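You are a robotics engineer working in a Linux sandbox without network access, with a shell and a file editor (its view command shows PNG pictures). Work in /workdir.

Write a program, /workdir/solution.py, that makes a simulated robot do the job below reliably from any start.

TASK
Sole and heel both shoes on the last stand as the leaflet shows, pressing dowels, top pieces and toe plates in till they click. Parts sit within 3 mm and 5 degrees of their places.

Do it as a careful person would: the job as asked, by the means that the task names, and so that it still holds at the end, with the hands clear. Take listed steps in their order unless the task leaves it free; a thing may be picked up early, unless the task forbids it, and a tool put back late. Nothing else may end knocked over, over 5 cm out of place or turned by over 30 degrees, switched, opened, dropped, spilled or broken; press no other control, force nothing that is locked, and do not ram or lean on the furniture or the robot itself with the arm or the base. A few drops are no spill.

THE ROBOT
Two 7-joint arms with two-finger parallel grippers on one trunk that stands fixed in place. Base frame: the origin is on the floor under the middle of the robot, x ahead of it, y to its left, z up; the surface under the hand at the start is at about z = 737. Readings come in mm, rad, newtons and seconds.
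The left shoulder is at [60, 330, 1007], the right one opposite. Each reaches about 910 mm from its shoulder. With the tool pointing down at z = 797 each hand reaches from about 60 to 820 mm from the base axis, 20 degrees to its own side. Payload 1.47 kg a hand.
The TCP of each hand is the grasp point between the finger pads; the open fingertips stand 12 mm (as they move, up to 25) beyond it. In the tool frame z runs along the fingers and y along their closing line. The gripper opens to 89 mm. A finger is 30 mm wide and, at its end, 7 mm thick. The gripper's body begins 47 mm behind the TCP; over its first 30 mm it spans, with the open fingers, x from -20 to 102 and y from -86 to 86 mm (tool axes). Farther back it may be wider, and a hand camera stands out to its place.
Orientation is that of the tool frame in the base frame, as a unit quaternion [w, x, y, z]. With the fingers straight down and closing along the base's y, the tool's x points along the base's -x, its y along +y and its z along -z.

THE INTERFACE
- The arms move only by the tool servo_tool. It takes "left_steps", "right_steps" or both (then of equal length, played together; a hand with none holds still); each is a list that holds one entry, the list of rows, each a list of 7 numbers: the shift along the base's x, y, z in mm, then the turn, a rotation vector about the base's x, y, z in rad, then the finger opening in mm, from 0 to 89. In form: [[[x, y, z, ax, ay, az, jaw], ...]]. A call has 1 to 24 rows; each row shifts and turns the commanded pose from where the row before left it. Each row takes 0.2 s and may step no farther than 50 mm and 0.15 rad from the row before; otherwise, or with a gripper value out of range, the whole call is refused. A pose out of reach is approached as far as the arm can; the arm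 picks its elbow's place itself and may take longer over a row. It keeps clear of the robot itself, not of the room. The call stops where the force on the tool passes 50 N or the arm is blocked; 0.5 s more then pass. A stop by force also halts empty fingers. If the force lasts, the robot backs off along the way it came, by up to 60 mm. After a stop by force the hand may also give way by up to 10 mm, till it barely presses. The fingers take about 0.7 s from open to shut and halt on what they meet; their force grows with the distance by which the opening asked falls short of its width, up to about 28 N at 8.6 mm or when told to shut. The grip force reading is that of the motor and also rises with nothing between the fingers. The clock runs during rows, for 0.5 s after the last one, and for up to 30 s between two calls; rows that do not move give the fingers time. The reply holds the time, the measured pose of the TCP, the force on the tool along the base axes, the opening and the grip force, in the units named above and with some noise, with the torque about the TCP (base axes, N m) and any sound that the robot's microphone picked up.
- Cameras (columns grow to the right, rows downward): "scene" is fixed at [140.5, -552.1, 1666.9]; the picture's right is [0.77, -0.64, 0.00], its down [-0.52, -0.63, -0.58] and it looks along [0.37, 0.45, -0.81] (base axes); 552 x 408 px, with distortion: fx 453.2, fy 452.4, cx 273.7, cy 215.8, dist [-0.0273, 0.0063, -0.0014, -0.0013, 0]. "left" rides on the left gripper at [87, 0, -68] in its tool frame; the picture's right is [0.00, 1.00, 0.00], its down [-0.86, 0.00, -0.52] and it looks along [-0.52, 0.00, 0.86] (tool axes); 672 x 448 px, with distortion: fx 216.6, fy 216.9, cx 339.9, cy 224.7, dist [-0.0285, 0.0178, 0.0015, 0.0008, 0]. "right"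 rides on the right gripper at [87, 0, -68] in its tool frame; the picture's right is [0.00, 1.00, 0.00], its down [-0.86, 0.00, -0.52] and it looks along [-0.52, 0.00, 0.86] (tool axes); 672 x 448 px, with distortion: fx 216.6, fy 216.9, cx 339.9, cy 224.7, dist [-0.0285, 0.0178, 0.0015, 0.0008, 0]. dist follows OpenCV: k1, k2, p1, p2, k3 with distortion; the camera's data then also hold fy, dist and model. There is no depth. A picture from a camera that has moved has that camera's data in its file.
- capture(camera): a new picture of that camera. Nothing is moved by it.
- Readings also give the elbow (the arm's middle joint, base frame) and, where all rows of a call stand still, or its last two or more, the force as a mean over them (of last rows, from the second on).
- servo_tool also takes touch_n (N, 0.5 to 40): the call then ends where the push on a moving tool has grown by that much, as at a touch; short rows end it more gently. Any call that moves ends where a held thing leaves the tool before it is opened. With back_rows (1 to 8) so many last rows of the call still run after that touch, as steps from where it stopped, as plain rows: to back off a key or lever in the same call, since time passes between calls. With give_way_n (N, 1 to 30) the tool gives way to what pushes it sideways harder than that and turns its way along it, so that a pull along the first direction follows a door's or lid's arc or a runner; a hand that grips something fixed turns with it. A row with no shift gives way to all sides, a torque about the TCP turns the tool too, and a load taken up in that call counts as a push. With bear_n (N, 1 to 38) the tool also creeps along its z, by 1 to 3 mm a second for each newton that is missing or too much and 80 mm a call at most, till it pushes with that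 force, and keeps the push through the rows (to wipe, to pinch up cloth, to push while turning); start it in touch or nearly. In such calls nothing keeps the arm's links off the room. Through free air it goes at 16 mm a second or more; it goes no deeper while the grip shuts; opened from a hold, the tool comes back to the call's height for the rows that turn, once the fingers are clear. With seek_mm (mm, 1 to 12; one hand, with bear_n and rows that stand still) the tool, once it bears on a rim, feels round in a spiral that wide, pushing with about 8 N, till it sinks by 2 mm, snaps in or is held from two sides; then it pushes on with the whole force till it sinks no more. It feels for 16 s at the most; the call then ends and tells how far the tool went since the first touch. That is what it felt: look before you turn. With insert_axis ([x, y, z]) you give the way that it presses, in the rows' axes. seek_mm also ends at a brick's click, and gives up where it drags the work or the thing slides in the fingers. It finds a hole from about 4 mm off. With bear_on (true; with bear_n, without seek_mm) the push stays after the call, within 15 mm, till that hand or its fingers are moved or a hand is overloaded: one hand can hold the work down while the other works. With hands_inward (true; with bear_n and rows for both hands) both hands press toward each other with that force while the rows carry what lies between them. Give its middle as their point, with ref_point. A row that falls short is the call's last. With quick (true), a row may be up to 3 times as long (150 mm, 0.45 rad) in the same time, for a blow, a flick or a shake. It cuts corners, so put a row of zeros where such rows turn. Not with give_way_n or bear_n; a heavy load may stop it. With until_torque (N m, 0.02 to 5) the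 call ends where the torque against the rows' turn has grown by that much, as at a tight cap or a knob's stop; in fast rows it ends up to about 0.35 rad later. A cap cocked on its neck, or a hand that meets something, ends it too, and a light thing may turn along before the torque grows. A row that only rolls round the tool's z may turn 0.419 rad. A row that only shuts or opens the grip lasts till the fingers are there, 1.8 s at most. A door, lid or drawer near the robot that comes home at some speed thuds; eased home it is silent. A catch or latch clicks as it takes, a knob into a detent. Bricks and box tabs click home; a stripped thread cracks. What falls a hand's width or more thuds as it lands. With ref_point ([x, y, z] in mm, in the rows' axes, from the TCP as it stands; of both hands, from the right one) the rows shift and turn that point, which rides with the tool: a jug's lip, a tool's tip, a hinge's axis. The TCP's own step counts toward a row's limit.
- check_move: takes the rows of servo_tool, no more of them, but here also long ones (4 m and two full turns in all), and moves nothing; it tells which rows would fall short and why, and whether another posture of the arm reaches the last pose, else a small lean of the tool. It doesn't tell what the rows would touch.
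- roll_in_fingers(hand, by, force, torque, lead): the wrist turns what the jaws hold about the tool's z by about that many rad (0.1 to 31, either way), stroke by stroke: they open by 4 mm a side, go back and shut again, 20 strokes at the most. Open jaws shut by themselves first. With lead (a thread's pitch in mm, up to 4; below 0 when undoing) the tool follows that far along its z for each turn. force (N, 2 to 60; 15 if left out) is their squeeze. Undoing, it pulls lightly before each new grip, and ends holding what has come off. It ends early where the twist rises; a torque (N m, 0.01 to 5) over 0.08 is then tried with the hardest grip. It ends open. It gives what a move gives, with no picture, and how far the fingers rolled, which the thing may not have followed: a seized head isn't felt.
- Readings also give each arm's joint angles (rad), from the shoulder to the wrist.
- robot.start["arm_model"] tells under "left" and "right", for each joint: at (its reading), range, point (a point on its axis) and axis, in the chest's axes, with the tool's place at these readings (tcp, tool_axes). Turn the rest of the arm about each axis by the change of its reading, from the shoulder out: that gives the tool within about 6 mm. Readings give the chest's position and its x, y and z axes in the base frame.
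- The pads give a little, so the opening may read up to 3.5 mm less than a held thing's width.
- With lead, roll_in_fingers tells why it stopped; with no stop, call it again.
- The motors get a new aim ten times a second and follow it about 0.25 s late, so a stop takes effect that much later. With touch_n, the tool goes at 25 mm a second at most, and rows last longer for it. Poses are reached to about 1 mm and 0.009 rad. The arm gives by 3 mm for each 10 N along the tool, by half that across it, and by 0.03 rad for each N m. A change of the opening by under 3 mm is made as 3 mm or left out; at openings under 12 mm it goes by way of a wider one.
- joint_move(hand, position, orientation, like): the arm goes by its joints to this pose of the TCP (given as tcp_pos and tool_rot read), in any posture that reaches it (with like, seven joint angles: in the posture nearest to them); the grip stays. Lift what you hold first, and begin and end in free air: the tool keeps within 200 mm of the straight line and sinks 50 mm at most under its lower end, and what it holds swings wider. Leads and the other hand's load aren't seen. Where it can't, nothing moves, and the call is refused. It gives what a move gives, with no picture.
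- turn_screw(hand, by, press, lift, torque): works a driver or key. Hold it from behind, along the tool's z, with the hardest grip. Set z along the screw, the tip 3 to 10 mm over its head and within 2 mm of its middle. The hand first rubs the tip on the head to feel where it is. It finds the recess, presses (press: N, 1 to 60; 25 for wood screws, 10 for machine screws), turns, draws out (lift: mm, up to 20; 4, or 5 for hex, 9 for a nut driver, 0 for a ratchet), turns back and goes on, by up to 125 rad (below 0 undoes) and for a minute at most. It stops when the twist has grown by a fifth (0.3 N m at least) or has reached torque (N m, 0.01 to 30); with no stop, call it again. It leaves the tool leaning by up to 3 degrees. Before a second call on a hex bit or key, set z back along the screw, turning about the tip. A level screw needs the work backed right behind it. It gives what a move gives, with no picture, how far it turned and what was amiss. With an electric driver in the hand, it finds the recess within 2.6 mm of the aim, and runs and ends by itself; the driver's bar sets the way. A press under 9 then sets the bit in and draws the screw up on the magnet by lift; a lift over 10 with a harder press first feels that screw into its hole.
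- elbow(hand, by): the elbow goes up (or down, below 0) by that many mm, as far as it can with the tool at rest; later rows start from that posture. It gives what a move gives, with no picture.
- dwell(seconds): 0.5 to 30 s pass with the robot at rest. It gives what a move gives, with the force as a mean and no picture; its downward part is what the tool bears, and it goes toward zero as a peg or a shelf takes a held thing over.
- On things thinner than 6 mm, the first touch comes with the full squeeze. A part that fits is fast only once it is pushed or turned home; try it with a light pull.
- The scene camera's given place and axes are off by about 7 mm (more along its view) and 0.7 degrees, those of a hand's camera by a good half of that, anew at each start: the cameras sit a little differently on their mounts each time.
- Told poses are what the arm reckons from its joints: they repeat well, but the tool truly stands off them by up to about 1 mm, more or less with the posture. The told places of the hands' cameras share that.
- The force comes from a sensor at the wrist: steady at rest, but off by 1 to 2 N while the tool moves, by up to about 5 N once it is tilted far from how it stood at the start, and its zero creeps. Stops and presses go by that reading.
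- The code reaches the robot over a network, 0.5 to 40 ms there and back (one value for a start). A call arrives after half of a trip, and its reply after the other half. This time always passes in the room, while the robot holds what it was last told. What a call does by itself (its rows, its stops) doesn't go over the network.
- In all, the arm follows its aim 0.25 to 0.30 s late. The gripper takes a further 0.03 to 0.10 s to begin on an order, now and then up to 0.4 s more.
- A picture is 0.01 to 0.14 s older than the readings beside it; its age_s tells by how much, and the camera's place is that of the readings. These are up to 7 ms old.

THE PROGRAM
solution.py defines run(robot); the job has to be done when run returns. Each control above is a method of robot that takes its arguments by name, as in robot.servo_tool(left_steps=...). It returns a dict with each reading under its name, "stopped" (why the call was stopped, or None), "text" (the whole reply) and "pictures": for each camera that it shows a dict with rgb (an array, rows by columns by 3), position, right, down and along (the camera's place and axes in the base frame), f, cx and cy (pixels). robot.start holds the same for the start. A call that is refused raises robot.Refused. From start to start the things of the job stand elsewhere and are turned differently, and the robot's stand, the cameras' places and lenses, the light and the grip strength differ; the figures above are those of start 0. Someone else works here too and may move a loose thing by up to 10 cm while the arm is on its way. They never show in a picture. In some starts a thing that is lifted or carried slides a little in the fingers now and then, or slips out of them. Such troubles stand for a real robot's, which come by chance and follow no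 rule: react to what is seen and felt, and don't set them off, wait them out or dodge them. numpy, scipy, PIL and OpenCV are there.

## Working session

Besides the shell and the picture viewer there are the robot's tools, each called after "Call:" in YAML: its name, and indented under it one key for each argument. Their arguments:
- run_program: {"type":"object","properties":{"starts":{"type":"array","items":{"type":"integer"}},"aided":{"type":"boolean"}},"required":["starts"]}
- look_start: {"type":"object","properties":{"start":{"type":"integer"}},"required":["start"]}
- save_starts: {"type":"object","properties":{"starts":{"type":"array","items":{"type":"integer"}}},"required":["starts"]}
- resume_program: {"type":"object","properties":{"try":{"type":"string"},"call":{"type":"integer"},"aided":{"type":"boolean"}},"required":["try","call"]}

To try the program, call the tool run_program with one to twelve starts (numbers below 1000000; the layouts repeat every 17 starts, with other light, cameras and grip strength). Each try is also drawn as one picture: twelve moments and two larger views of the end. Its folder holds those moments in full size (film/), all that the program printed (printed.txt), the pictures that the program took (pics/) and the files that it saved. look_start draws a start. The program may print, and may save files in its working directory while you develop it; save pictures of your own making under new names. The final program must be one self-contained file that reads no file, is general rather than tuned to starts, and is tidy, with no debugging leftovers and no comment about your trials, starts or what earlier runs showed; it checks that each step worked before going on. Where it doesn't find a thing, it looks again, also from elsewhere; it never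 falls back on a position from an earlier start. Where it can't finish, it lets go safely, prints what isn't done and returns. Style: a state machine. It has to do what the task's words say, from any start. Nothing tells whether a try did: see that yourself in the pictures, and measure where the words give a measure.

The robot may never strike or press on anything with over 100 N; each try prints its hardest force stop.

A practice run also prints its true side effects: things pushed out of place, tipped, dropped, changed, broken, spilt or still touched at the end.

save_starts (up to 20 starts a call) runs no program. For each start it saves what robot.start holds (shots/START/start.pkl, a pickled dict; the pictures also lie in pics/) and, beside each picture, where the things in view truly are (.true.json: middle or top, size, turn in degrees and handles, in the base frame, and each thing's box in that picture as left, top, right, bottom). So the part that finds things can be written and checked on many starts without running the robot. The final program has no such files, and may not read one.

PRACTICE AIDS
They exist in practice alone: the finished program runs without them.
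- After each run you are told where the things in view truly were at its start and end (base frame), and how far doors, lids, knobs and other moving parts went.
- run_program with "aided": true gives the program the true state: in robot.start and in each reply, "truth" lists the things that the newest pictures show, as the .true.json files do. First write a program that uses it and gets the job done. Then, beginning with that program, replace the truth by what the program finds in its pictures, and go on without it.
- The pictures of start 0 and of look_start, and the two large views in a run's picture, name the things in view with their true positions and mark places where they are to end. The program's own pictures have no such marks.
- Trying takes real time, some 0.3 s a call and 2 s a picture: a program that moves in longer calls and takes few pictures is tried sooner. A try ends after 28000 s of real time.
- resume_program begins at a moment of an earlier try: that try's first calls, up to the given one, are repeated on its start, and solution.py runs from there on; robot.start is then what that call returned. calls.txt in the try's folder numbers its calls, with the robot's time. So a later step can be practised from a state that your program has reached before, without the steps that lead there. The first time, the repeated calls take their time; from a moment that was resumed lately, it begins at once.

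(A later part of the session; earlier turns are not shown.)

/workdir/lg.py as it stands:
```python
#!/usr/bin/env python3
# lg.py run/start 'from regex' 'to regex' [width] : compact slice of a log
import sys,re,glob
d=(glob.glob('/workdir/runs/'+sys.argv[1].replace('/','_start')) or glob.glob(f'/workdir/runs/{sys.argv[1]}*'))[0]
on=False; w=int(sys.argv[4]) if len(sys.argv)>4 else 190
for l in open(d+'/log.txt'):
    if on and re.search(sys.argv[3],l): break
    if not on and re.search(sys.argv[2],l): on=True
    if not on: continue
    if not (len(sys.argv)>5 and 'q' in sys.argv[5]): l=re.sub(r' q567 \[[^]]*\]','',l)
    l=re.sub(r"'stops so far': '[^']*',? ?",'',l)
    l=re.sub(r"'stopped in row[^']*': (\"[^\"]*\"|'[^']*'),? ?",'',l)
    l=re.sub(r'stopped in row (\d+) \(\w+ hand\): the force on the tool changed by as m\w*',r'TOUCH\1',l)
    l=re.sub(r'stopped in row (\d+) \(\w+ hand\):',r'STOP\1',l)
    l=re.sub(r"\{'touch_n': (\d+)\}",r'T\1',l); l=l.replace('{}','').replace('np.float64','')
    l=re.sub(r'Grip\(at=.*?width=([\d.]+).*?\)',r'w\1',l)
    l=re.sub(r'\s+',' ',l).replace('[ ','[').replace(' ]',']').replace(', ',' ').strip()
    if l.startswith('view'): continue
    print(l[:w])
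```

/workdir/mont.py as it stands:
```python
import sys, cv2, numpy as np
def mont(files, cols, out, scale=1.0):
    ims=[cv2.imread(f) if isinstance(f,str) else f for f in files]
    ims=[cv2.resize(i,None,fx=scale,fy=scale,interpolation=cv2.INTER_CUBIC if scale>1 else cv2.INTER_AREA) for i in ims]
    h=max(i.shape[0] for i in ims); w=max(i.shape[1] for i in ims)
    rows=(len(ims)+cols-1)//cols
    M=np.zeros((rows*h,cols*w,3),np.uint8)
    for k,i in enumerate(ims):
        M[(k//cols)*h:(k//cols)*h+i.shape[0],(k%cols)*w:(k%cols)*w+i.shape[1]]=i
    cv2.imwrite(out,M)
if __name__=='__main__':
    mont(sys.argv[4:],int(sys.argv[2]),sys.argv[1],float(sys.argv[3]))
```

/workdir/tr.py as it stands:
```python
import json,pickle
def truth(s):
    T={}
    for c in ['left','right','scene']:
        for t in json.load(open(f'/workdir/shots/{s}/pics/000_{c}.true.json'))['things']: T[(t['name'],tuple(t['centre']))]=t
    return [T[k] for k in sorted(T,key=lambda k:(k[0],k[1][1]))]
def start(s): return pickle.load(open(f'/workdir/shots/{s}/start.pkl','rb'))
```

```bash
cd /workdir && cp -r src src_v4 && ./lg.py 034/28 '== plan \[5\]' '== find \[6\]' 200 | cut -c1-200 | head -40; echo; ./lg.py 034/28 '== find \[7\]' 'zzz' 250 q | head -60
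```

```text
== plan [5] dowel right call 167 real 334
== approach [5] dowel right call 167 real 342
plan right cost 69 w8.0 (False 0 0 0) pick [484.28 -463.12 795.42] yaw -30.6 tilt 180.0 put [367.57 -89.05 904.32] yaw -3.1 tilt 180.0
#168 t316 r 12 [43.34 -218.07 -43.03] j21 -> [380.9 -306.0 886.7] F [0.4 -0.4 0.4] o 20.8 g 0.1 E-4/22/277
#169 t319 r 11 [36.12 -181.73 -35.86] j21 -> [416.6 -488.7 850.3] F [0.3 -0.3 0.4] o 20.8 g 0.0 E-2/11/326
fit dowel v[37] q0.87 s0.61 [483.69 -462.63 766.37] yaw -30.9 tilt 0.2 d [-0.6 0.5 0.03] [0.06 0.16 -0.32]
#171 t321 r 7 [67.25 26.02 -24.85] j21 -> [484.7 -462.4 825.8] F [0.0 0.2 0.2] o 20.8 g 0.1 E4/17/376
fit dowel v[37 38] q0.90 s0.64 [483.82 -463.32 766.91] yaw -33.3 tilt 0.2 d [0.13 -0.69 0.53] [0.14 -0.24 -2.47]
fit dowel v[37 38] q0.89 s0.65 [483.82 -463.35 766.91] yaw -33.7 tilt 0.0 d [-0. -0.03 0.01] [0.01 -0.01 -0.39]
== grasp [5] dowel right call 172 real 350
#173 t323 r 8 [-0.55 -0.84 -29.67] j21 T5 -> [483.4 -462.8 796.2] F [0.5 -0.4 0.3] o 20.8 g 0.0 E5/24/370
#174 t324 r 3 [0.25 -0.33 -0.12] j21 T5 -> [484.1 -463.7 796.5] F [0.6 -0.2 0.3] o 20.8 g 0.1 E5/24/371
#175 t325 r 3 [-0.17 0.21 -0.3] j21 T5 -> [483.4 -462.6 795.7] F [0.3 0.0 0.0] o 20.8 g 0.2 E5/24/370
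#176 t326 r 3 [0.25 -0.45 0.18] j21 T5 -> [483.7 -463.1 795.9] F [0.3 -0.5 0.1] o 20.8 g 0.0 E5/24/370
#177 t328 r 5 [0. 0. 0.] j0 -> [483.7 -463.1 795.9] F [0.0 -0.3 0.1] o 8.0 g 28.1 E5/24/370
#178 t329 r 4 [-0.11 0.26 29.91] j0 -> [484.1 -462.6 826.2] F [0.3 -0.5 -0.1] o 8.0 g 27.5 E3/16/374
== carry [5] dowel right call 178 real 356
#179 t332 r 12 [-63.69 203.8 55.11] j0 -> [419.4 -259.0 881.4] F [0.5 -0.4 0.3] o 8.0 g 28.0 E-3/13/314
#180 t335 r 11 [-53.07 169.83 45.92] j0 -> [367.0 -88.7 927.2] F [0.4 -0.3 0.0] o 0.0 g 22.6 E1/6/356 STOP11 the held thing left the tool; the comm
>>> Setback: STOP11 the held thing left the tool; the commanded pose is now the measured one
== recover [5] dowel right call 180 real 360
#181 t336 r 4 [0. 0. 0.] j21 -> [367.0 -88.6 927.2] F [0.5 -0.2 0.1] o 21.2 g 0.0 E1/6/356
#182 t338 r 5 [0. 0. 32.] j21 -> [366.7 -88.6 959.5] F [0.6 -0.3 0.4] o 21.2 g 0.1 E1/6/371
== find [5] dowel right call 182 real 362
== search [5] dowel right call 182 real 362
#183 t341 r 9 [-5.16 -20.05 -1.68] j89 -> [361.8 -108.7 957.5] F [0.3 -0.2 -0.1] o 88.8 g 0.0 E-3/13/322
#184 t343 r 8 [-4.01 -15.59 -1.31] j89 -> [357.5 -123.7 955.8] F [0.5 -0.1 0.2] o 88.8 g 0.1 E-9/46/286
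#186 t345 r 10 [-16.06 12.56 -0.66] j89 -> [341.1 -110.9 955.0] F [0.6 -0.2 -0.1] o 88.8 g 0.0 E1/5/268
#187 t348 r 9 [-12.85 10.05 -0.53] j89 -> [328.5 -100.1 954.1] F [0.2 -0.2 -0.1] o 88.8 g 0.0 E11/54/258
locate dowel v[39 40] 2.2s [339.89 -152.21 740.86] yaw 75.8 tilt 90.0
== find [5] dowel right call 188 real 371
== plan [5] dowel right call 188 real 371
#189 t358 r 15 [41.4 -229.8 73.64] j89 -> [370.6 -330.1 1028.6] F [0.2 -0.3 -0.1] o 88.8 g 0.0 E-8/37/356
== approach [5] dowel right call 189 real 381
plan left cost 81 w8.0 (False 0 0 0) pick [671.27 354.61 796.92] yaw -2.3 tilt 180.0 put [367.57 -89.05 904.32] yaw -93.1 tilt 180.0
#190 t361 l 9 [143.36 -16.41 -98.69] j21 -> [512.5 314.9 928.8] F [0.0 0.3 0.1] o 21.2 g 0.1 E0/1/413
#191 t363 l 8 [111.5 -12.77 -76.76] j21 -> [623.6 302.0 851.2] F [0.0 -0.1 -0.4] o 21.2 g 0.0 E-1/5/498
fit dowel v[41] q0.92 s0.66 [671.47 354.66 768.31] yaw -1.1 tilt 0.1 d [0.2 0.07 0.47] [-0.02 -0. 1.27]
#193 t365 l 7 [47.85 52.72 -23.81] j21 -> [671.7 355.0 826.9] F [-0.2 0.1 -0.3] o 21.2 g 0.1 E-1/3/540
fit dowel v[41 42] q0.93 s0.66 [671.17 355.04 767.51] yaw -0.0 tilt 0.1 d [-0.3 0.38 -0.8] [-0. -0.01 1.02]

== find [7] dowel left call 237 real 453
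== plan [7] dowel left call 237 real 453
== approach [7] dowel left call 237 real 496
plan left cost 139 w40.084241726658945 (False 0 0 0) pick [339.85 -152.53 765.64] yaw -97.3 tilt 148.2 put [496.19 33.24 902.94] yaw -27.7 tilt 176.2
>>> HOLD l 139 40 (0 0 0 0) via set down
#238 t480 l 11 [-42.84 -142.69 0.] j53 -> [302.1 -110.1 929.0] F [-0.4 0.0 -0.3] o 53.2 g 0.1 q567 [39. 27. 34. 91. -23. 88. -3.] E-16/52/537
#239 t482 l elbow {'hand': 'left' 'by': 11.876031978923947} -> [301.7 -110.9 928.7] F [-0.3 0.0 -0.4] o 53.2 g 0.0 q567 [63. 23. 4. 91. -12. 85. -12.] E-2/6/537
#240 t484 l 10 [-21.42 -71.34 -103.65] j53 -> [279.7 -181.8 825.1] F [-0.2 0.1 -0.2] o 53.2 g 0.1 q567 [68. 52. 7. 63. -17. 95. -20.] E-6/12/610
fit dowel v[47] q0.69 s1.00 [341.88 -146.98 741.4] yaw 85.0 tilt 90.0 d [1.99 5.22 0.54] [0.03 0.03 -2.76]
#242 t486 l 7 [60.31 24.11 -41.92] j53 -> [340.3 -157.7 782.7] F [-0.4 0.3 -0.5] o 53.2 g 0.0 q567 [64. 54. 6. 67. -21. 88. -25.] E-5/11/601
fit dowel v[47 48] q0.54 s1.00 [339.74 -149.52 743.12] yaw 32.7 tilt 91.6 d [-2.14 -2.54 1.72] [1.24 -2.1 -1.17]
fit dowel v[47 48] q0.50 s1.00 [339.86 -149.84 742.92] yaw 76.6 tilt 89.9 d [0.12 -0.32 -0.2] [0.77 -0.16 3.33]
>>> Setback: the dowel is not where it was
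== recover [7] dowel left call 243 real 519
== find [7] dowel left call 243 real 519
== search [7] dowel left call 243 real 519
#244 t487 l 12 [-2.54 71.84 245.04] j53 -> [340.3 -157.1 793.3] F [-0.2 0.2 -0.2] o 53.2 g 0.0 q567 [64. 53. 6. 67. -21. 88. -26.] E-5/11/601 {'left hand out of reach approached as far as the arm can': 'row 2 (row 2: the arm would meet the other arm;
#245 t488 l 12 [-2.3 71.33 234.44] j53 -> [340.3 -157.1 793.3] F [-0.4 0.1 -0.6] o 53.2 g 0.1 q567 [64. 53. 6. 67. -21. 88. -26.] E-5/11/601 {'left hand out of reach approached as far as the arm can': 'row 2 (row 2: the arm would meet the other arm; 
#246 t490 l 12 [-2.3 71.33 234.44] j53 -> [340.4 -157.1 793.4] F [-0.4 0.3 -0.5] o 53.2 g 0.0 q567 [64. 53. 6. 67. -21. 88. -26.] E-5/11/601 {'left hand out of reach approached as far as the arm can': 'row 2 (row 2: the arm would meet the other arm; 
#247 t490 l 8 [-7.12 12.36 234.34] j53 T6 -> [340.4 -157.1 793.4] F [-0.5 0.2 -0.8] o 53.2 g 0.1 q567 [64. 53. 6. 67. -21. 88. -26.] E-5/11/601 {'left hand out of reach approached as far as the arm can': 'row 1 (row 1: the arm would meet the other ar
>>> Setback: the arm does not get there
== recover [7] dowel left call 247 real 522
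== find [7] dowel left call 247 real 522
== search [7] dowel left call 247 real 522
#248 t491 l 12 [-2.54 71.71 234.34] j53 -> [340.3 -157.1 793.3] F [-0.2 0.0 -0.7] o 53.2 g 0.1 q567 [64. 53. 6. 67. -21. 88. -26.] E-5/11/601 {'left hand out of reach approached as far as the arm can': 'row 2 (row 2: the arm would meet the other arm;
#249 t492 l 12 [-2.51 71.69 234.44] j53 -> [340.3 -157.1 793.3] F [-0.4 0.2 -0.5] o 53.2 g 0.1 q567 [64. 53. 6. 67. -21. 88. -26.] E-5/11/601 {'left hand out of reach approached as far as the arm can': 'row 2 (row 2: the arm would meet the other arm;
#250 t494 l 12 [-2.51 71.69 234.44] j53 -> [340.4 -157.1 793.3] F [-0.3 0.1 -0.8] o 53.2 g 0.1 q567 [64. 53. 6. 67. -21. 88. -26.] E-5/11/601 {'left hand out of reach approached as far as the arm can': 'row 2 (row 2: the arm would meet the other arm;
#251 t494 l 8 [-7.12 12.36 234.44] j53 T6 -> [340.3 -157.1 793.3] F [-0.2 0.2 -0.5] o 53.2 g 0.1 q567 [64. 53. 6. 67. -21. 88. -26.] E-5/11/601 {'left hand out of reach approached as far as the arm can': 'row 1 (row 1: the arm would meet the other ar
>>> Setback: the arm does not get there
== recover [7] dowel left call 251 real 525
== find [7] dowel left call 251 real 525
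== search [7] dowel left call 251 real 525
#252 t495 l 12 [-2.51 71.69 234.44] j53 -> [340.3 -157.1 793.4] F [-0.4 0.3 -0.6] o 53.2 g 0.0 q567 [64. 53. 6. 67. -21. 88. -26.] E-5/11/601 {'left hand out of reach approached as far as the arm can': 'row 2 (row 2: the arm would meet the other arm;
#253 t496 l 12 [-2.51 71.69 234.34] j53 -> [340.3 -157.1 793.3] F [-0.5 0.4 -0.5] o 53.2 g 0.1 q567 [64. 53. 6. 67. -21. 88. -26.] E-5/11/601 {'left hand out of reach approached as far as the arm can': 'row 2 (row 2: the arm would meet the other arm;
#254 t498 l 12 [-2.51 71.69 234.44] j53 -> [340.4 -157.1 793.3] F [-0.3 0.3 -0.5] o 53.2 g 0.0 q567 [64. 53. 6. 67. -21. 88. -26.] E-5/11/601 {'left hand out of reach approached as far as the arm can': 'row 2 (row 2: the arm would meet the other arm;
#255 t498 l 8 [-7.12 12.36 234.44] j53 T6 -> [340.3 -157.1 793.3] F [-0.4 0.1 -0.5] o 53.2 g 0.1 q567 [64. 53. 6. 67. -21. 88. -26.] E-5/11/601 {'left hand out of reach approached as far as the arm can': 'row 1 (row 1: the arm would meet the other ar
>>> Setback: the arm does not get there
== recover [7] dowel left call 255 real 529
== find [7] dowel left call 255 real 529
== search [7] dowel left call 255 real 529
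#256 t499 l 12 [-2.51 71.69 234.44] j53 -> [340.3 -157.1 793.3] F [-0.2 0.1 -0.8] o 53.2 g 0.1 q567 [64. 53. 6. 67. -21. 88. -26.] E-5/11/601 {'left hand out of reach approached as far as the arm can': 'row 2 (row 2: the arm would meet the other arm;
#257 t500 l 12 [-2.51 71.69 234.44] j53 -> [340.3 -157.1 793.3] F [-0.2 0.1 -0.4] o 53.2 g 0.1 q567 [64. 53. 6. 67. -21. 88. -26.] E-5/11/601 {'left hand out of reach approached as far as the arm can': 'row 2 (row 2: the arm would meet the other arm;
#258 t502 l 12 [-2.51 71.69 234.44] j53 -> [340.4 -157.1 793.3] F [-0.4 0.3 -0.7] o 53.2 g 0.1 q567 [64. 53. 6. 67. -21. 88. -26.] E-5/11/601 {'left hand out of reach approached as far as the arm can': 'row 2 (row 2: the arm would meet the other arm;
#259 t502 l 8 [-7.12 12.36 234.44] j53 T6 -> [340.3 -157.1 793.3] F [-0.3 0.3 -0.5] o 53.2 g 0.0 q567 [64. 53. 6. 67. -21. 88. -26.] E-5/11/601 {'left hand out of reach approached as far as the arm can': 'row 1 (row 1: the arm would meet the other ar
>>> Setback: the arm does not get there
== recover [7] dowel left call 259 real 532
== find [7] dowel left call 259 real 532
== search [7] dowel left call 259 real 532
#260 t504 l 14 [69.85 134.03 158.46] j89 -> [340.4 -157.1 793.3] F [-0.4 0.1 -0.6] o 88.8 g 0.0 q567 [64. 53. 6. 67. -21. 88. -26.] E-5/11/601 {'left hand out of reach approached as far as the arm can': 'row 2 (row 2: the arm would meet the other arm
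#261 t506 l 14 [69.82 134.03 158.46] j89 -> [340.4 -157.1 793.3] F [-0.2 0.2 -0.6] o 88.8 g 0.1 q567 [64. 53. 6. 67. -21. 88. -26.] E-5/11/601 {'left hand out of reach approached as far as the arm can': 'row 2 (row 2: the arm would meet the other arm
#262 t507 l 14 [69.82 134.03 158.46] j89 -> [340.3 -157.1 793.3] F [-0.5 0.1 -0.5] o 88.8 g 0.1 q567 [64. 53. 6. 67. -21. 88. -26.] E-5/11/601 {'left hand out of reach approached as far as the arm can': 'row 2 (row 2: the arm would meet the other arm
#263 t508 l 8 [-7.1 12.33 234.44] j89 T6 -> [340.3 -157.1 793.3] F [-0.2 -0.1 -0.5] o 88.8 g 0.0 q567 [64. 53. 6. 67. -21. 88. -26.] E-5/11/601 {'left hand out of reach approached as far as the arm can': 'row 1 (row 1: the arm would meet the other ar
>>> Setback: the arm does not get there
== recover [7] dowel left call 263 real 538
== find [7] dowel left call 263 real 538
== search [7] dowel left call 263 real 538
#264 t509 l 12 [-2.51 71.69 234.44] j89 -> [340.4 -157.1 793.3] F [-0.4 0.2 -0.4] o 88.8 g 0.1 q567 [64. 53. 6. 67. -21. 88. -26.] E-5/11/601 {'left hand out of reach approached as far as the arm can': 'row 2 (row 2: the arm would meet the other arm;
#265 t510 l 12 [-2.54 71.71 234.44] j89 -> [340.3 -157.1 793.3] F [-0.4 0.1 -0.5] o 88.8 g 0.1 q567 [64. 53. 6. 67. -21. 88. -26.] E-5/11/601 {'left hand out of reach approached as far as the arm can': 'row 2 (row 2: the arm would meet the other arm;
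#266 t511 l 12 [-2.51 71.69 234.44] j89 -> [340.3 -157.1 793.3] F [-0.4 0.2 -0.6] o 88.8 g 0.0 q567 [64. 53. 6. 67. -21. 88. -26.] E-5/11/601 {'left hand out of reach approached as far as the arm can': 'row 2 (row 2: the arm would meet the other arm;
#267 t512 l 8 [-7.1 12.33 234.44] j89 T6 -> [340.3 -157.1 793.3] F [-0.4 0.2 -0.8] o 88.8 g 0.1 q567 [64. 53. 6. 67. -21. 88. -26.] E-5/11/601 {'left hand out of reach approached as far as the arm can': 'row 1 (row 1: the arm would meet the other arm
```

View /workdir/runs/034_start28/film.png

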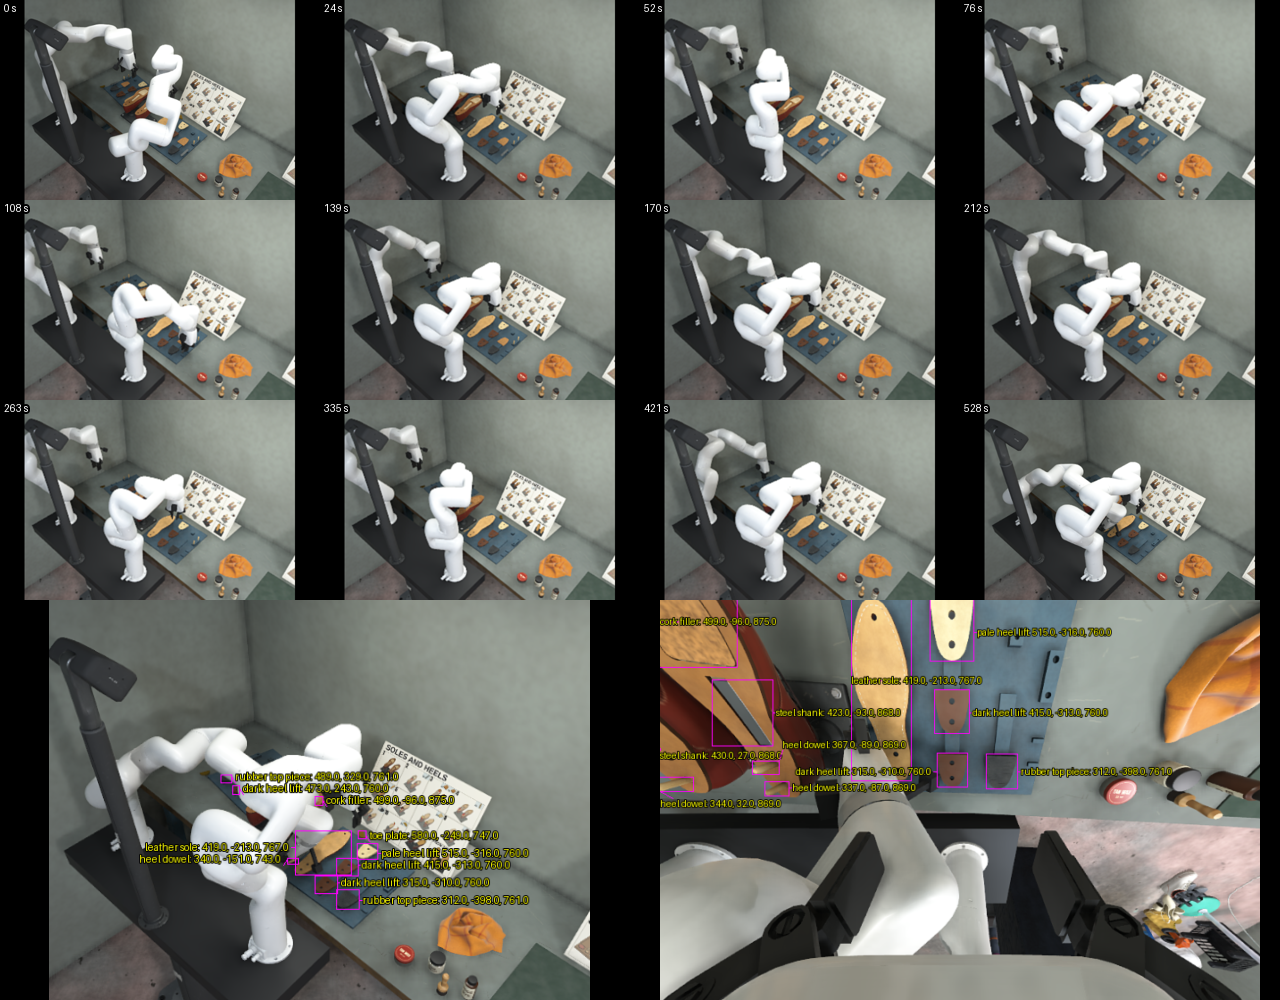

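```bash
cd /workdir && cat off.py | head -60; cat cz.py; python3 off.py 2 1 034/28:39 40 47 48
```

```text
import glob,time,sys,pickle,zlib
OFFLINE=True; CONFIG={}
for f in sorted(glob.glob('/workdir/src/*.py')): exec(compile(open(f).read(),f,'exec'))
exec(compile(open('/workdir/dbg.py').read(),'dbg.py','exec'))
from tr import *
from mont import mont
SH=_SHAPES; ps=_ps; ST=_S; rawfit=_fit
def rd(run): return (glob.glob(f'/workdir/runs/{run}') or glob.glob('/workdir/runs/'+run.replace('/','_start')) or glob.glob(f'/workdir/runs/{run}*'))[0]
def view(run,n):
    d=pickle.load(open(f'{rd(run)}/view_{int(n):03d}.pkl','rb')); p=d['picture']; p['rgb']=cv2.imdecode(p['png'],1)[:,:,::-1]
    o=None
    if d['obstacles']: o=Obstacles.__new__(Obstacles); o.__dict__=d['obstacles']
    v=View(p,d['fix'],d['grey'],d['tool'],d['opening'],o); v.n=int(n); v.truth=d.get('truth'); return v
def snap(run,call=None):
    S=pickle.load(open(rd(run)+'/snaps.pkl','rb'))
    class R: start=start(0)
    job=Job.__new__(Job); name,job.__dict__=_unpickle(zlib.decompress(S[call if call is not None else min(S)]),Link(R)); return job
def draw(im,v,shape,pose,c=(0,255,0),sc=1,o=(0,0)):
    P=apply(pose,shape.contour(v,pose)[0])
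    for p,s in zip(v.project(P),v.shows(P)): cv2.circle(im,tuple(((p+.5-o)*sc-.5).round().astype(int)),0 if sc<2 else 1,c if s else (0,0,255),-1)
def image(v,sc=1): return cv2.resize(np.ascontiguousarray(v.rgb[:,:,::-1].astype(np.uint8)),None,fx=sc,fy=sc,interpolation=cv2.INTER_CUBIC if sc>1 else cv2.INTER_AREA)
if __name__=='__main__':
    # off.py cols scale run:n ...   (suffix - for no overlay)
    cols,sc=int(sys.argv[1]),float(sys.argv[2]); ims=[]
    for a in sys.argv[3:]:
        if ':' in a: run,a=a.split(':')
        v=view(run,a.rstrip('-')); im=image(v,sc)
        if not a.endswith('-'):
            for k,ns,pose in pickle.load(open(rd(run)+'/fits.pkl','rb')):
                if v.n in ns: draw(im,v,SH[k],pose,(0,255,0),sc)
        cv2.putText(im,f'{run}:{a}',(5,20),0,0.6,(0,255,255),2); ims.append(im)
    mont(ims,cols,'/workdir/v/a.png')
# cz.py cols half scale run:n@x,y,z ... crop round a 3D point; suffix - for no overlay
from off import *
cols,half,sc=int(sys.argv[1]),int(sys.argv[2]),float(sys.argv[3]); ims=[]
for a in sys.argv[4:]:
    if '@' in a: a,p=a.split('@'); P=np.array(eval(p),float)
    if ':' in a: run,a=a.split(':')
    v=view(run,a.rstrip('-')); c=v.project(P).round().astype(int); o=c-half
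    full=cv2.copyMakeBorder(np.ascontiguousarray(v.rgb[:,:,::-1].astype(np.uint8)),300,300,300,300,0)
    im=cv2.resize(full[o[1]+300:o[1]+300+2*half,o[0]+300:o[0]+300+2*half],None,fx=sc,fy=sc,interpolation=cv2.INTER_CUBIC)
    if not a.endswith('-'):
        last={}
        for k,ns,pose in pickle.load(open(rd(run)+'/fits.pkl','rb')):
            if v.n in ns: last[k,tuple((pose[:3,3]/20).round())]=pose
        for (k,_),pose in last.items(): draw(im,v,SH[k],pose,(0,255,0),sc,o)
    cv2.putText(im,f'{run}:{a}',(5,20),0,0.6,(0,255,255),2); ims.append(im)
mont(ims,cols,'/workdir/v/a.png')
```

View /workdir/v/a.png

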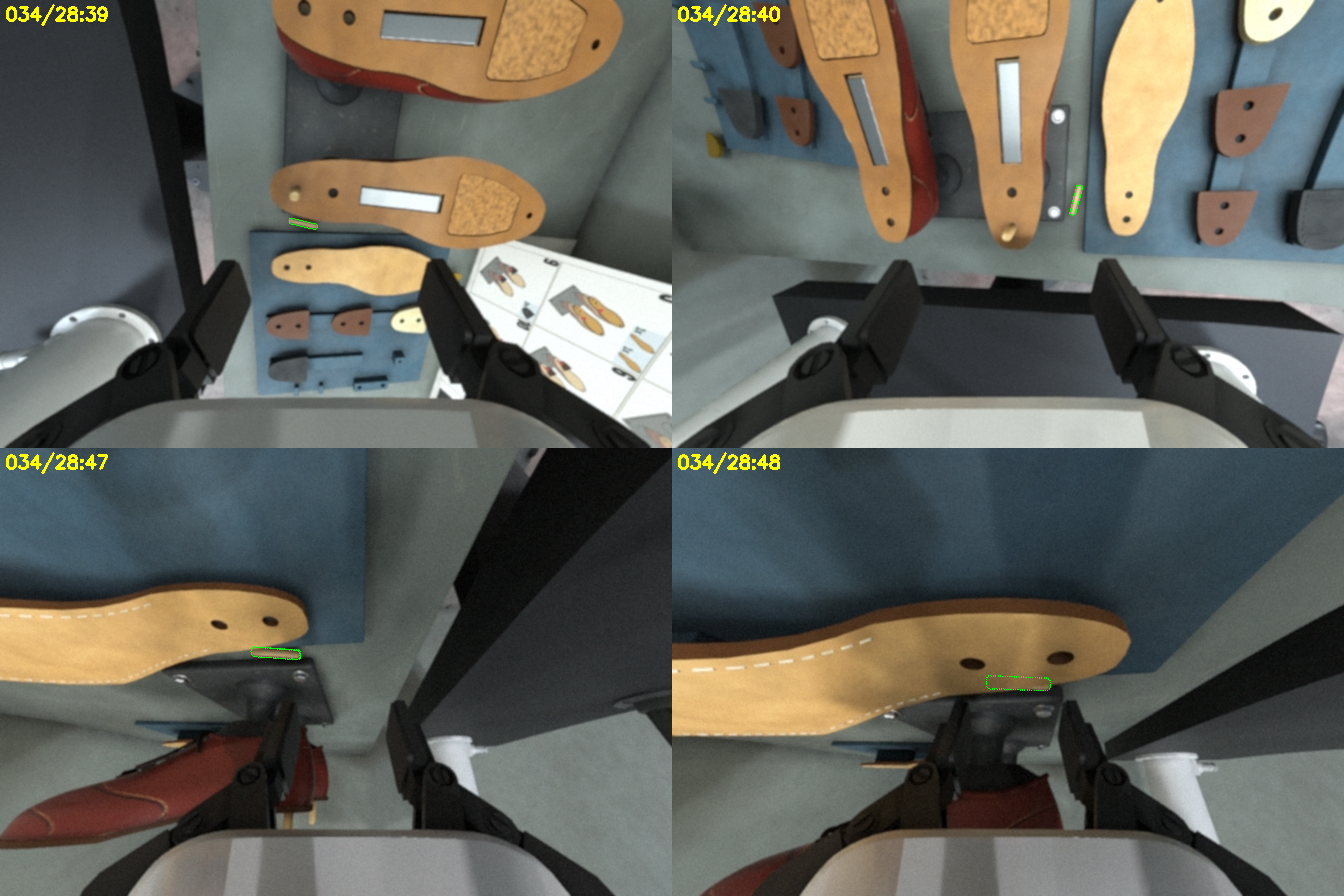

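```bash
cd /workdir && grep -h -B3 -A2 "force on the tool passed\|passed 50\|force on the tool was\|overload" runs/034_start23/log.txt runs/034_start27/log.txt | cut -c1-260 | head -30; grep -c . runs/034_start23/calls.txt; grep -o "stopped in row [0-9]* ([a-z]* hand): [a-z ]*" runs/034_start*/log.txt | sed 's/.*hand): //' | sort | uniq -c
```

```text
>>> before 6.5
   #212 t401 l 10 [0. 0. 0.] j0 {'bear_n': 14, 'give_way_n': 1} -> [539.8, 164.7, 915.0] F [-2.2, -1.1, 15.0] o 0.0 g 22.3 q567 [ 10.  10.   9. 114.  -2.  56.  -4.] E-2/7/456  
   #213 t404 l 10 [0. 0. 0.] j0 {'bear_n': 26, 'give_way_n': 1} -> [538.7, 165.1, 913.5] F [-2.5, -0.7, 25.2] o 0.0 g 22.1 q567 [ 10.   9.   9. 115.  -2.  54.  -4.] E-2/7/451  
   #214 t405 l 10 [0. 0. 0.] j0 {'bear_n': 38, 'give_way_n': 1} -> [537.6, 165.4, 909.2] F [-1.7, -0.6, 2.2] o 0.0 g 22.6 q567 [ 10.  10.   9. 116.  -2.  54.  -4.] E-2/7/450 stopped in row 5 (left hand): the force on the tool passed its limit a {'heard': 'snap
>>> pressed 1 38 0.0
   #215 t406 l 2 [ 8.98 -3.1  40.6 ] j0  -> [547.1, 162.4, 949.2] F [-1.0, -0.8, -0.8] o 0.0 g 22.3 q567 [ 10.   9.   9. 109.  -2.  61.  -4.] E-1/6/474  {'stops so far': '1, the hardest at 62 N'}
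--
>>> before 6.2
   #189 t358 r 10 [0. 0. 0.] j0 {'bear_n': 14, 'give_way_n': 1} -> [563.6, 23.5, 928.0] F [1.0, 0.9, 13.0] o 0.0 g 22.2 q567 [29. 30.  7. 84. -4. 66. 32.] E-4/12/560  
   #190 t361 r 10 [0. 0. 0.] j0 {'bear_n': 26, 'give_way_n': 1} -> [563.9, 23.8, 927.7] F [-0.1, 0.3, 25.8] o 0.0 g 21.4 q567 [30. 29.  7. 85. -4. 65. 32.] E-4/12/557  
   #191 t363 r 10 [0. 0. 0.] j0 {'bear_n': 38, 'give_way_n': 1} -> [561.9, 22.3, 921.6] F [-0.2, 0.3, 1.9] o 0.0 g 22.4 q567 [29. 29.  7. 86. -4. 64. 32.] E-4/12/553 stopped in row 10 (right hand): the force on the tool passed its limit {'heard': 'snap', 'stop
>>> pressed 1 38 -0.6
   #192 t365 r 2 [ 7.78  5.46 40.6 ] j0  -> [570.2, 27.7, 961.7] F [0.4, 0.5, -0.1] o 0.0 g 22.7 q567 [30. 30.  7. 78. -4. 70. 32.] E-4/11/575  {'stops so far': '1, the hardest at 61 N'}
619
      2 it sank and bears again
     66 the force on the tool changed by as mu 
    169 the force on the tool changed by as muc 
    141 the force on the tool changed by as much 
      3 the force on the tool passed its limit 
      1 the force on the tool passed its limit  
      3 the force on the tool passed its limit a 
      8 the held thing left the tool
```

```bash
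cd /workdir && ./lg.py 034/31 '== find \[19\]' 'zzz' 190 | cut -c1-190 | head -90
```

```text
== find [19] toe plate left call 517 real 974
== plan [19] toe plate left call 517 real 974
#518 t948 r 13 [-170.68 -159.79 59.82] j0 -> [515.0 -194.7 970.9] F [0.8 -0.4 -1.0] o 0.0 g 22.4 E0/1/452
#519 t951 r 12 [-144.42 -135.21 50.62] j0 -> [370.7 -330.0 1021.8] F [0.8 -0.6 -0.9] o 0.0 g 22.6 E-7/35/352
== approach [19] toe plate left call 519 real 985
plan left cost 177 w20.9 (False 0 -32 0) pick [784.7 68.63 758.49] yaw 40.2 tilt 148.0 put [703.36 94.65 909.12] yaw -95.9 tilt 148.0
>>> HOLD l 177 21 (0 0 -32 0)
#520 t954 l 12 [152.15 -115.14 0.] j34 -> [522.2 214.4 1021.7] F [1.1 0.0 0.2] o 34.0 g 0.1 E1/3/445
#521 t957 l 12 [182.58 -138.17 0.] j34 -> [704.2 76.8 1022.5] F [0.4 0.3 0.2] o 34.0 g 0.1 E-4/7/611
#522 t960 l 11 [51.67 -31.74 -203.65] j34 -> [756.1 41.8 843.6] F [3.2 -3.5 27.2] o 35.7 g 3.8 E-0/2/635
#523 t961 l 2 [1.44 -4.75 40.53] j34 -> [756.8 40.2 858.3] F [1.1 0.6 0.3] o 34.0 g 0.0 E-0/0/638
>>> Setback: the hand has met something
== recover [19] toe plate left call 523 real 1000
== find [19] toe plate left call 523 real 1000
== plan [19] toe plate left call 523 real 1000
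== approach [19] toe plate left call 523 real 1004
plan left cost 198 w20.9 (False 180 32 0) pick [784.7 68.63 758.49] yaw -139.8 tilt 148.0 put [702.37 96.06 909.03] yaw 84.2 tilt 148.0
>>> HOLD l 198 21 (0 180 32 0)
#524 t969 l 16 [14.49 17.07 8.31] j34 -> [770.7 57.3 866.4] F [0.5 0.6 0.1] o 34.0 g 0.0 E-10/9/640
#525 t973 l 15 [12.42 14.63 0.] j34 -> [782.9 71.9 868.6] F [2.9 0.3 3.2] o 34.0 g 0.0 E-17/14/642
#526 t974 l elbow {'hand': 'left' 'by': 9.60633458200482} -> [783.0 72.0 868.3] F [2.5 0.4 3.7] o 34.0 g 0.0 E-4/3/642
fit toe plate v[94] q0.02 s1.00 [785.78 70.74 735.06] yaw 130.0 tilt 0.0 d [-1.63 1.12 -0.04] [0. 0. -0.22]
>>> Setback: the toe plate is not where it was
== recover [19] toe plate left call 527 real 1014
== find [19] toe plate left call 527 real 1014
== search [19] toe plate left call 527 real 1014
#528 t978 l 16 [-21.88 14.12 26.12] j89 -> [761.7 85.6 893.7] F [2.9 -0.2 0.8] o 88.4 g 0.0 E-1/1/598
#529 t981 l 15 [-14.47 10.21 0.] j89 -> [747.1 97.6 892.7] F [0.7 0.0 -0.5] o 88.4 g 0.2 E3/8/568
#531 t984 l 7 [-12.6 -28.1 0.22] j89 -> [734.4 69.1 893.2] F [0.6 0.3 -0.4] o 88.4 g 0.1 E2/6/560
locate toe plate v[95 96] 0.9s [781.38 84.62 748.35] yaw 130.1 tilt 0.0
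== find [19] toe plate left call 532 real 1038
== plan [19] toe plate left call 532 real 1038
== approach [19] toe plate left call 532 real 1042
plan left cost 118 w40.0 (False 180 -16 0) pick [784.98 80.33 769.72] yaw -49.9 tilt 164.0 put [641.17 79.46 913.2] yaw 54.2 tilt 115.0
>>> HOLD l 118 40 (0 180 -16 0) via set down
#533 t992 l 13 [55.03 91.34 -83.01] j53 -> [789.7 160.0 809.3] F [0.5 0.1 -0.1] o 52.4 g 0.2 E-10/17/623
fit toe plate v[97] q0.95 s1.00 [780.69 84.06 747.] yaw 130.3 tilt 0.7 d [-0.67 -0.54 -1.36] [0.26 -0.6 0.21]
#535 t997 l 19 [-9.38 -76.19 -21.71] j53 -> [780.0 84.4 787.8] F [0.9 0.1 -0.1] o 52.4 g 0.0 E-10/15/627
fit toe plate v[97 98] q0.96 s1.00 [781.26 84.51 748.04] yaw 129.9 tilt 1.2 d [0.59 0.46 1.04] [0.14 -0.54 -0.36]
fit toe plate v[97 98] q0.95 s1.00 [781.35 84.54 748.08] yaw 130.2 tilt 0.0 d [0.05 0.02 0.05] [0.01 -0.01 0.21]
== grasp [19] toe plate left call 536 real 1052
#537 t998 l 6 [4.83 -3.9 -18.26] j53 T5 -> [785.2 80.3 770.0] F [0.5 0.1 -0.3] o 52.4 g 0.1 E-11/13/635
#538 t1000 l 3 [-0.14 -0.02 -0.33] j53 T5 -> [784.4 80.6 769.3] F [1.1 0.5 -0.2] o 52.4 g 0.0 E-11/12/636
#539 t1001 l 3 [0.34 -0.2 0.09] j53 T5 -> [785.3 80.0 769.6] F [1.0 0.2 -0.2] o 52.4 g 0.1 E-10/11/636
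#540 t1002 l 5 [0. 0. 0.] j28 -> [785.3 79.9 769.5] F [0.8 0.3 -0.2] o 40.1 g 27.4 E-10/12/636
#541 t1004 l 4 [0.34 -0.36 30.05] j28 -> [785.4 79.5 799.4] F [1.1 0.4 -0.9] o 40.1 g 28.2 E-10/11/637
== carry [19] toe plate left call 541 real 1058
== set_down [19] toe plate left call 541 real 1058
#542 t1008 l 16 [-73.73 2.88 144.21] j28 -> [711.3 82.8 943.8] F [0.9 0.4 -0.2] o 40.1 g 28.0 E10/25/578
#543 t1012 l 15 [-70.39 -2.79 -0.] j28 -> [640.5 79.6 943.8] F [0.8 0.4 0.2] o 40.1 g 27.7 E29/81/561
#544 t1013 l elbow {'hand': 'left' 'by': 22.394169074235833} -> [640.7 80.4 943.6] F [0.6 0.7 0.1] o 40.1 g 27.3 E3/8/562
#545 t1014 l 4 [0.35 -0.49 -10.] j28 T4 -> [641.3 79.6 933.5] F [1.0 0.6 0.3] o 40.1 g 28.3 E3/9/561
#546 t1019 l 19 [0. 0. -28.] j28 T4 -> [641.3 79.4 907.1] F [1.0 0.5 1.2] o 40.1 g 28.0 E3/9/560 TOUCH19
#547 t1022 l 7 [0. 0. 0.] j53 -> [641.3 79.4 907.1] F [0.7 0.6 0.8] o 53.0 g 0.0 E3/9/560
#548 t1023 l 4 [0. 0. 22.] j53 -> [640.7 79.5 928.8] F [0.7 0.4 0.2] o 53.0 g 0.2 E3/9/560
== start_afresh [19] toe plate left call 548 real 1083
== recover [19] toe plate left call 548 real 1083
== find [19] toe plate left call 548 real 1083
== search [19] toe plate left call 548 real 1083
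#549 t1026 l 9 [-9.3 -15.6 23.46] j89 -> [631.5 64.3 952.3] F [0.2 0.1 0.0] o 88.7 g 0.2 E-5/14/577
#551 t1029 l 12 [-38.89 12.65 -16.11] j89 -> [592.0 76.8 936.4] F [0.9 0.5 -0.2] o 88.7 g 0.1 E-3/12/457
locate toe plate v[99 100] 0.9s [650.44 90.07 887.12] yaw -131.9 tilt 49.0
== find [19] toe plate left call 552 real 1089
== plan [19] toe plate left call 552 real 1089
== approach [19] toe plate left call 552 real 1089
plan left cost 82 w40.0 (False 0 0 0) pick [645.44 80.87 902.79] yaw -131.9 tilt 131.0 put [696.12 93.98 903.82] yaw -5.8 tilt 180.0
#553 t1033 l 12 [3.22 10.33 18.24] j53 -> [596.4 86.5 954.7] F [0.8 0.1 -0.4] o 52.7 g 0.0 E-5/20/494
#554 t1036 l 11 [4.03 12.91 22.81] j53 -> [600.2 99.9 977.1] F [1.0 0.1 0.4] o 52.7 g 0.1 E-9/29/541
fit toe plate v[101] q0.86 s1.00 [649.86 90.07 887.62] yaw -132.0 tilt 49.2 d [-0.58 0. 0.51] [0.21 -0.03 0.03]
#556 t1038 l 7 [36.73 -31.99 -60.77] j53 -> [637.0 68.2 916.7] F [0.5 0.1 0.9] o 52.7 g 0.0 E-12/31/575
fit toe plate v[101 102] q0.85 s1.00 [650.47 90.3 887.49] yaw -132.2 tilt 49.5 d [0.64 0.23 -0.13] [-0.04 -0.56 -0.75]
fit toe plate v[101 102] q0.85 s1.00 [650.46 90.27 887.52] yaw -132.0 tilt 49.0 d [-0.02 -0.04 0.03] [0.02 0.02 0.14]
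== grasp [19] toe plate left call 557 real 1096
#558 t1040 l 6 [8.31 13.09 -13.35] j53 T5 -> [645.9 81.7 904.2] F [1.3 0.8 1.9] o 52.7 g 0.1 E-12/31/570
#559 t1041 l 3 [-0.37 -0.32 -0.6] j53 T5 -> [645.1 81.4 904.0] F [0.6 1.4 3.0] o 52.7 g 0.2 E-11/31/568
#560 t1042 l 3 [0.11 -0.14 -0.48] j53 T5 -> [645.3 81.2 904.1] F [0.6 1.0 4.1] o 52.7 g 0.0 E-12/31/569
#561 t1043 l 3 [-0.01 -0.02 -0.54] j53 T5 -> [645.6 81.0 904.1] F [0.3 1.2 4.2] o 52.7 g 0.0 E-11/30/569
#562 t1044 l 3 [-0.19 0.1 -0.54] j53 T5 -> [645.6 81.0 904.0] F [0.4 1.1 4.9] o 52.7 g 0.0 E-11/31/568
#563 t1046 l 5 [0. 0. 0.] j28 -> [645.6 79.3 904.7] F [2.4 -2.1 5.5] o 40.1 g 27.9 E-11/31/568
#564 t1047 l 4 [0.32 -1.87 31.5] j28 -> [645.1 79.9 932.4] F [0.7 0.4 -0.1] o 40.1 g 28.1 E-11/29/571
== carry [19] toe plate left call 564 real 1144
#565 t1050 l 10 [27.98 7.84 -3.38] j28 -> [673.5 87.6 930.1] F [0.4 0.0 -0.1] o 40.1 g 28.2 E-14/30/595
#566 t1052 l 9 [22.38 6.27 -2.7] j28 -> [695.5 93.9 927.2] F [0.8 -0.3 -0.3] o 40.1 g 28.2 E-15/22/627
#567 t1053 l elbow {'hand': 'left' 'by': 7.314806635181867} -> [695.6 94.0 927.7] F [0.7 0.0 0.1] o 40.1 g 28.2 E-8/12/627
== align [19] toe plate left call 567 real 1150
fit toe plate v[103] q0.79 s0.73 [701.65 93.41 908.51] yaw -6.4 tilt 0.3 d [0.53 -0.05 -0.48] [-0.01 -0.04 -0.09]
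fit toe plate v[103] q0.94 s0.73 [701.49 93.45 907.95] yaw -7.2 tilt 0.5 d [0.4 -0.03 -1.03] [-0.21 -0.85 -0.86]
>>> slid [0.4 -0.03 -1.03] [-0.21 -0.85 -0.86]
fit sole v[103] q0.42 s0.42 [493.12 107.68 859.86] yaw -5.6 tilt 0.1 d [0.39 -2.55 -0.78] [-0.09 0.01 0.21]
== insert [19] toe plate left call 568 real 1151
```

```bash
cd /workdir && ./lg.py 034/31 '== insert \[19\]' '== release' 230 | cut -c1-230 | head -40; python3 off.py 2 1.2 034/31:103 104
```

```text
== insert [19] toe plate left call 568 real 1151
#569 t1055 l 5 [-0.17 -0.14 -13.2] j28 T6 -> [695.6 94.0 914.2] F [0.6 0.3 -0.1] o 40.1 g 27.7 E-8/12/626
#570 t1057 l 8 [0. 0. -7.5] j28 T4 -> [695.8 93.9 912.2] F [1.1 0.1 0.7] o 40.1 g 28.0 E-8/12/625 TOUCH7
#571 t1058 l 8 [-0.43 -0.03 -15.75] j28 T8 -> [695.7 94.2 912.3] F [1.0 0.7 0.8] o 40.1 g 27.7 E-8/12/626 TOUCH5
#572 t1060 l 8 [-0.33 -0.33 -15.85] j28 T8 -> [695.8 94.2 912.2] F [1.1 0.8 0.9] o 40.1 g 28.0 E-8/12/626 TOUCH5
>>> seek 12.8
#573 t1077 l 3 [0. 0. 0.] j28 {'bear_n': 10 'seek_mm': 5} -> [690.4 97.1 912.1] F [-2.2 -2.0 8.3] o 40.1 g 27.6 E-8/13/617 {'the left tool went since the first touch': [-5.4 3.0 -0.2]}
#574 t1080 l 10 [0. 0. 0.] j28 {'bear_n': 1 'give_way_n': 1} -> [689.6 99.7 912.1] F [0.6 -0.1 0.2] o 40.1 g 28.1 E-7/13/618
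>>> short toe plate 12.7
#575 t1081 l 4 [0.23 -0.09 22.7] j28 -> [689.7 99.2 934.6] F [0.8 -0.2 -0.4] o 40.1 g 27.9 E-7/11/624
>>> Setback: the toe plate does not go in
== recover [19] toe plate left call 575 real 1276
== carry [19] toe plate left call 575 real 1276
#576 t1082 l 2 [5.67 -5.33 -7.15] j28 -> [695.4 93.9 926.8] F [1.1 -0.2 -0.3] o 40.1 g 27.9 E-8/11/629
== align [19] toe plate left call 576 real 1277
fit toe plate v[104] q0.94 s0.73 [701.09 93.52 907.04] yaw -6.0 tilt 0.1 d [-0.06 0. 0.04] [0. -0.01 0.03]
fit toe plate v[104] q0.94 s0.73 [700.62 93.55 906.55] yaw -6.0 tilt 0.2 d [-0.52 0.03 -0.45] [-0.04 -0.17 0.02]
fit sole v[104] q0.87 s0.40 [491.97 110.5 860.92] yaw -6.9 tilt 0.0 d [-1.01 -2.09 0.22] [0.03 0.03 -1.12]
== insert [19] toe plate left call 577 real 1277
#578 t1084 l 5 [-1.09 -4.11 -12.99] j28 T6 -> [694.4 90.0 914.7] F [0.8 -0.2 -0.4] o 40.1 g 28.1 E-8/11/626
#579 t1085 l 3 [-0.06 -0.13 -0.38] j28 T6 -> [694.4 90.0 914.9] F [1.2 0.1 -0.4] o 40.1 g 27.5 E-8/11/626
#580 t1086 l 3 [-0.06 -0.13 -0.5] j28 T6 -> [694.3 89.9 913.9] F [1.1 0.0 -0.4] o 40.1 g 27.9 E-8/11/626
#581 t1088 l 8 [0. 0. -7.5] j28 T4 -> [694.4 89.7 907.1] F [0.9 -0.1 0.0] o 40.1 g 28.1 E-7/11/624
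#582 t1090 l 6 [0. 0. -10.] j28 T8 -> [694.6 89.9 907.1] F [1.0 -0.1 0.2] o 40.1 g 28.2 E-8/12/625 TOUCH5
#583 t1091 l 6 [-0.3 -0.12 -10.53] j28 T8 -> [694.7 89.8 907.1] F [0.9 -0.1 0.8] o 40.1 g 27.8 E-8/12/623 TOUCH5
>>> wiggle 7.5
#584 t1094 l 10 [0. 0. 0.] j28 {'bear_n': 11 'give_way_n': 1} -> [694.3 89.7 907.0] F [0.6 0.4 10.9] o 40.1 g 27.4 E-8/13/620
#585 t1096 l 10 [0. 0. 0.] j28 {'bear_n': 1 'give_way_n': 1} -> [693.9 90.1 907.1] F [2.0 0.2 0.8] o 40.1 g 28.1 E-7/11/623
>>> seek 7.5
#586 t1112 l 3 [0. 0. 0.] j28 {'bear_n': 10 'seek_mm': 2} -> [695.8 93.8 900.9] F [1.1 -0.1 2.3] o 40.1 g 27.7 E-7/11/622 STOP3 it sank and bears again or is held from {'the left tool went since the first touch': [1.8 3.4 -6.0] }
#587 t1114 l 10 [0. 0. 0.] j28 {'bear_n': 1 'give_way_n': 1} -> [695.8 93.9 901.0] F [1.1 -0.3 0.9] o 40.1 g 27.9 E-7/11/622
>>> short toe plate 1.4
```

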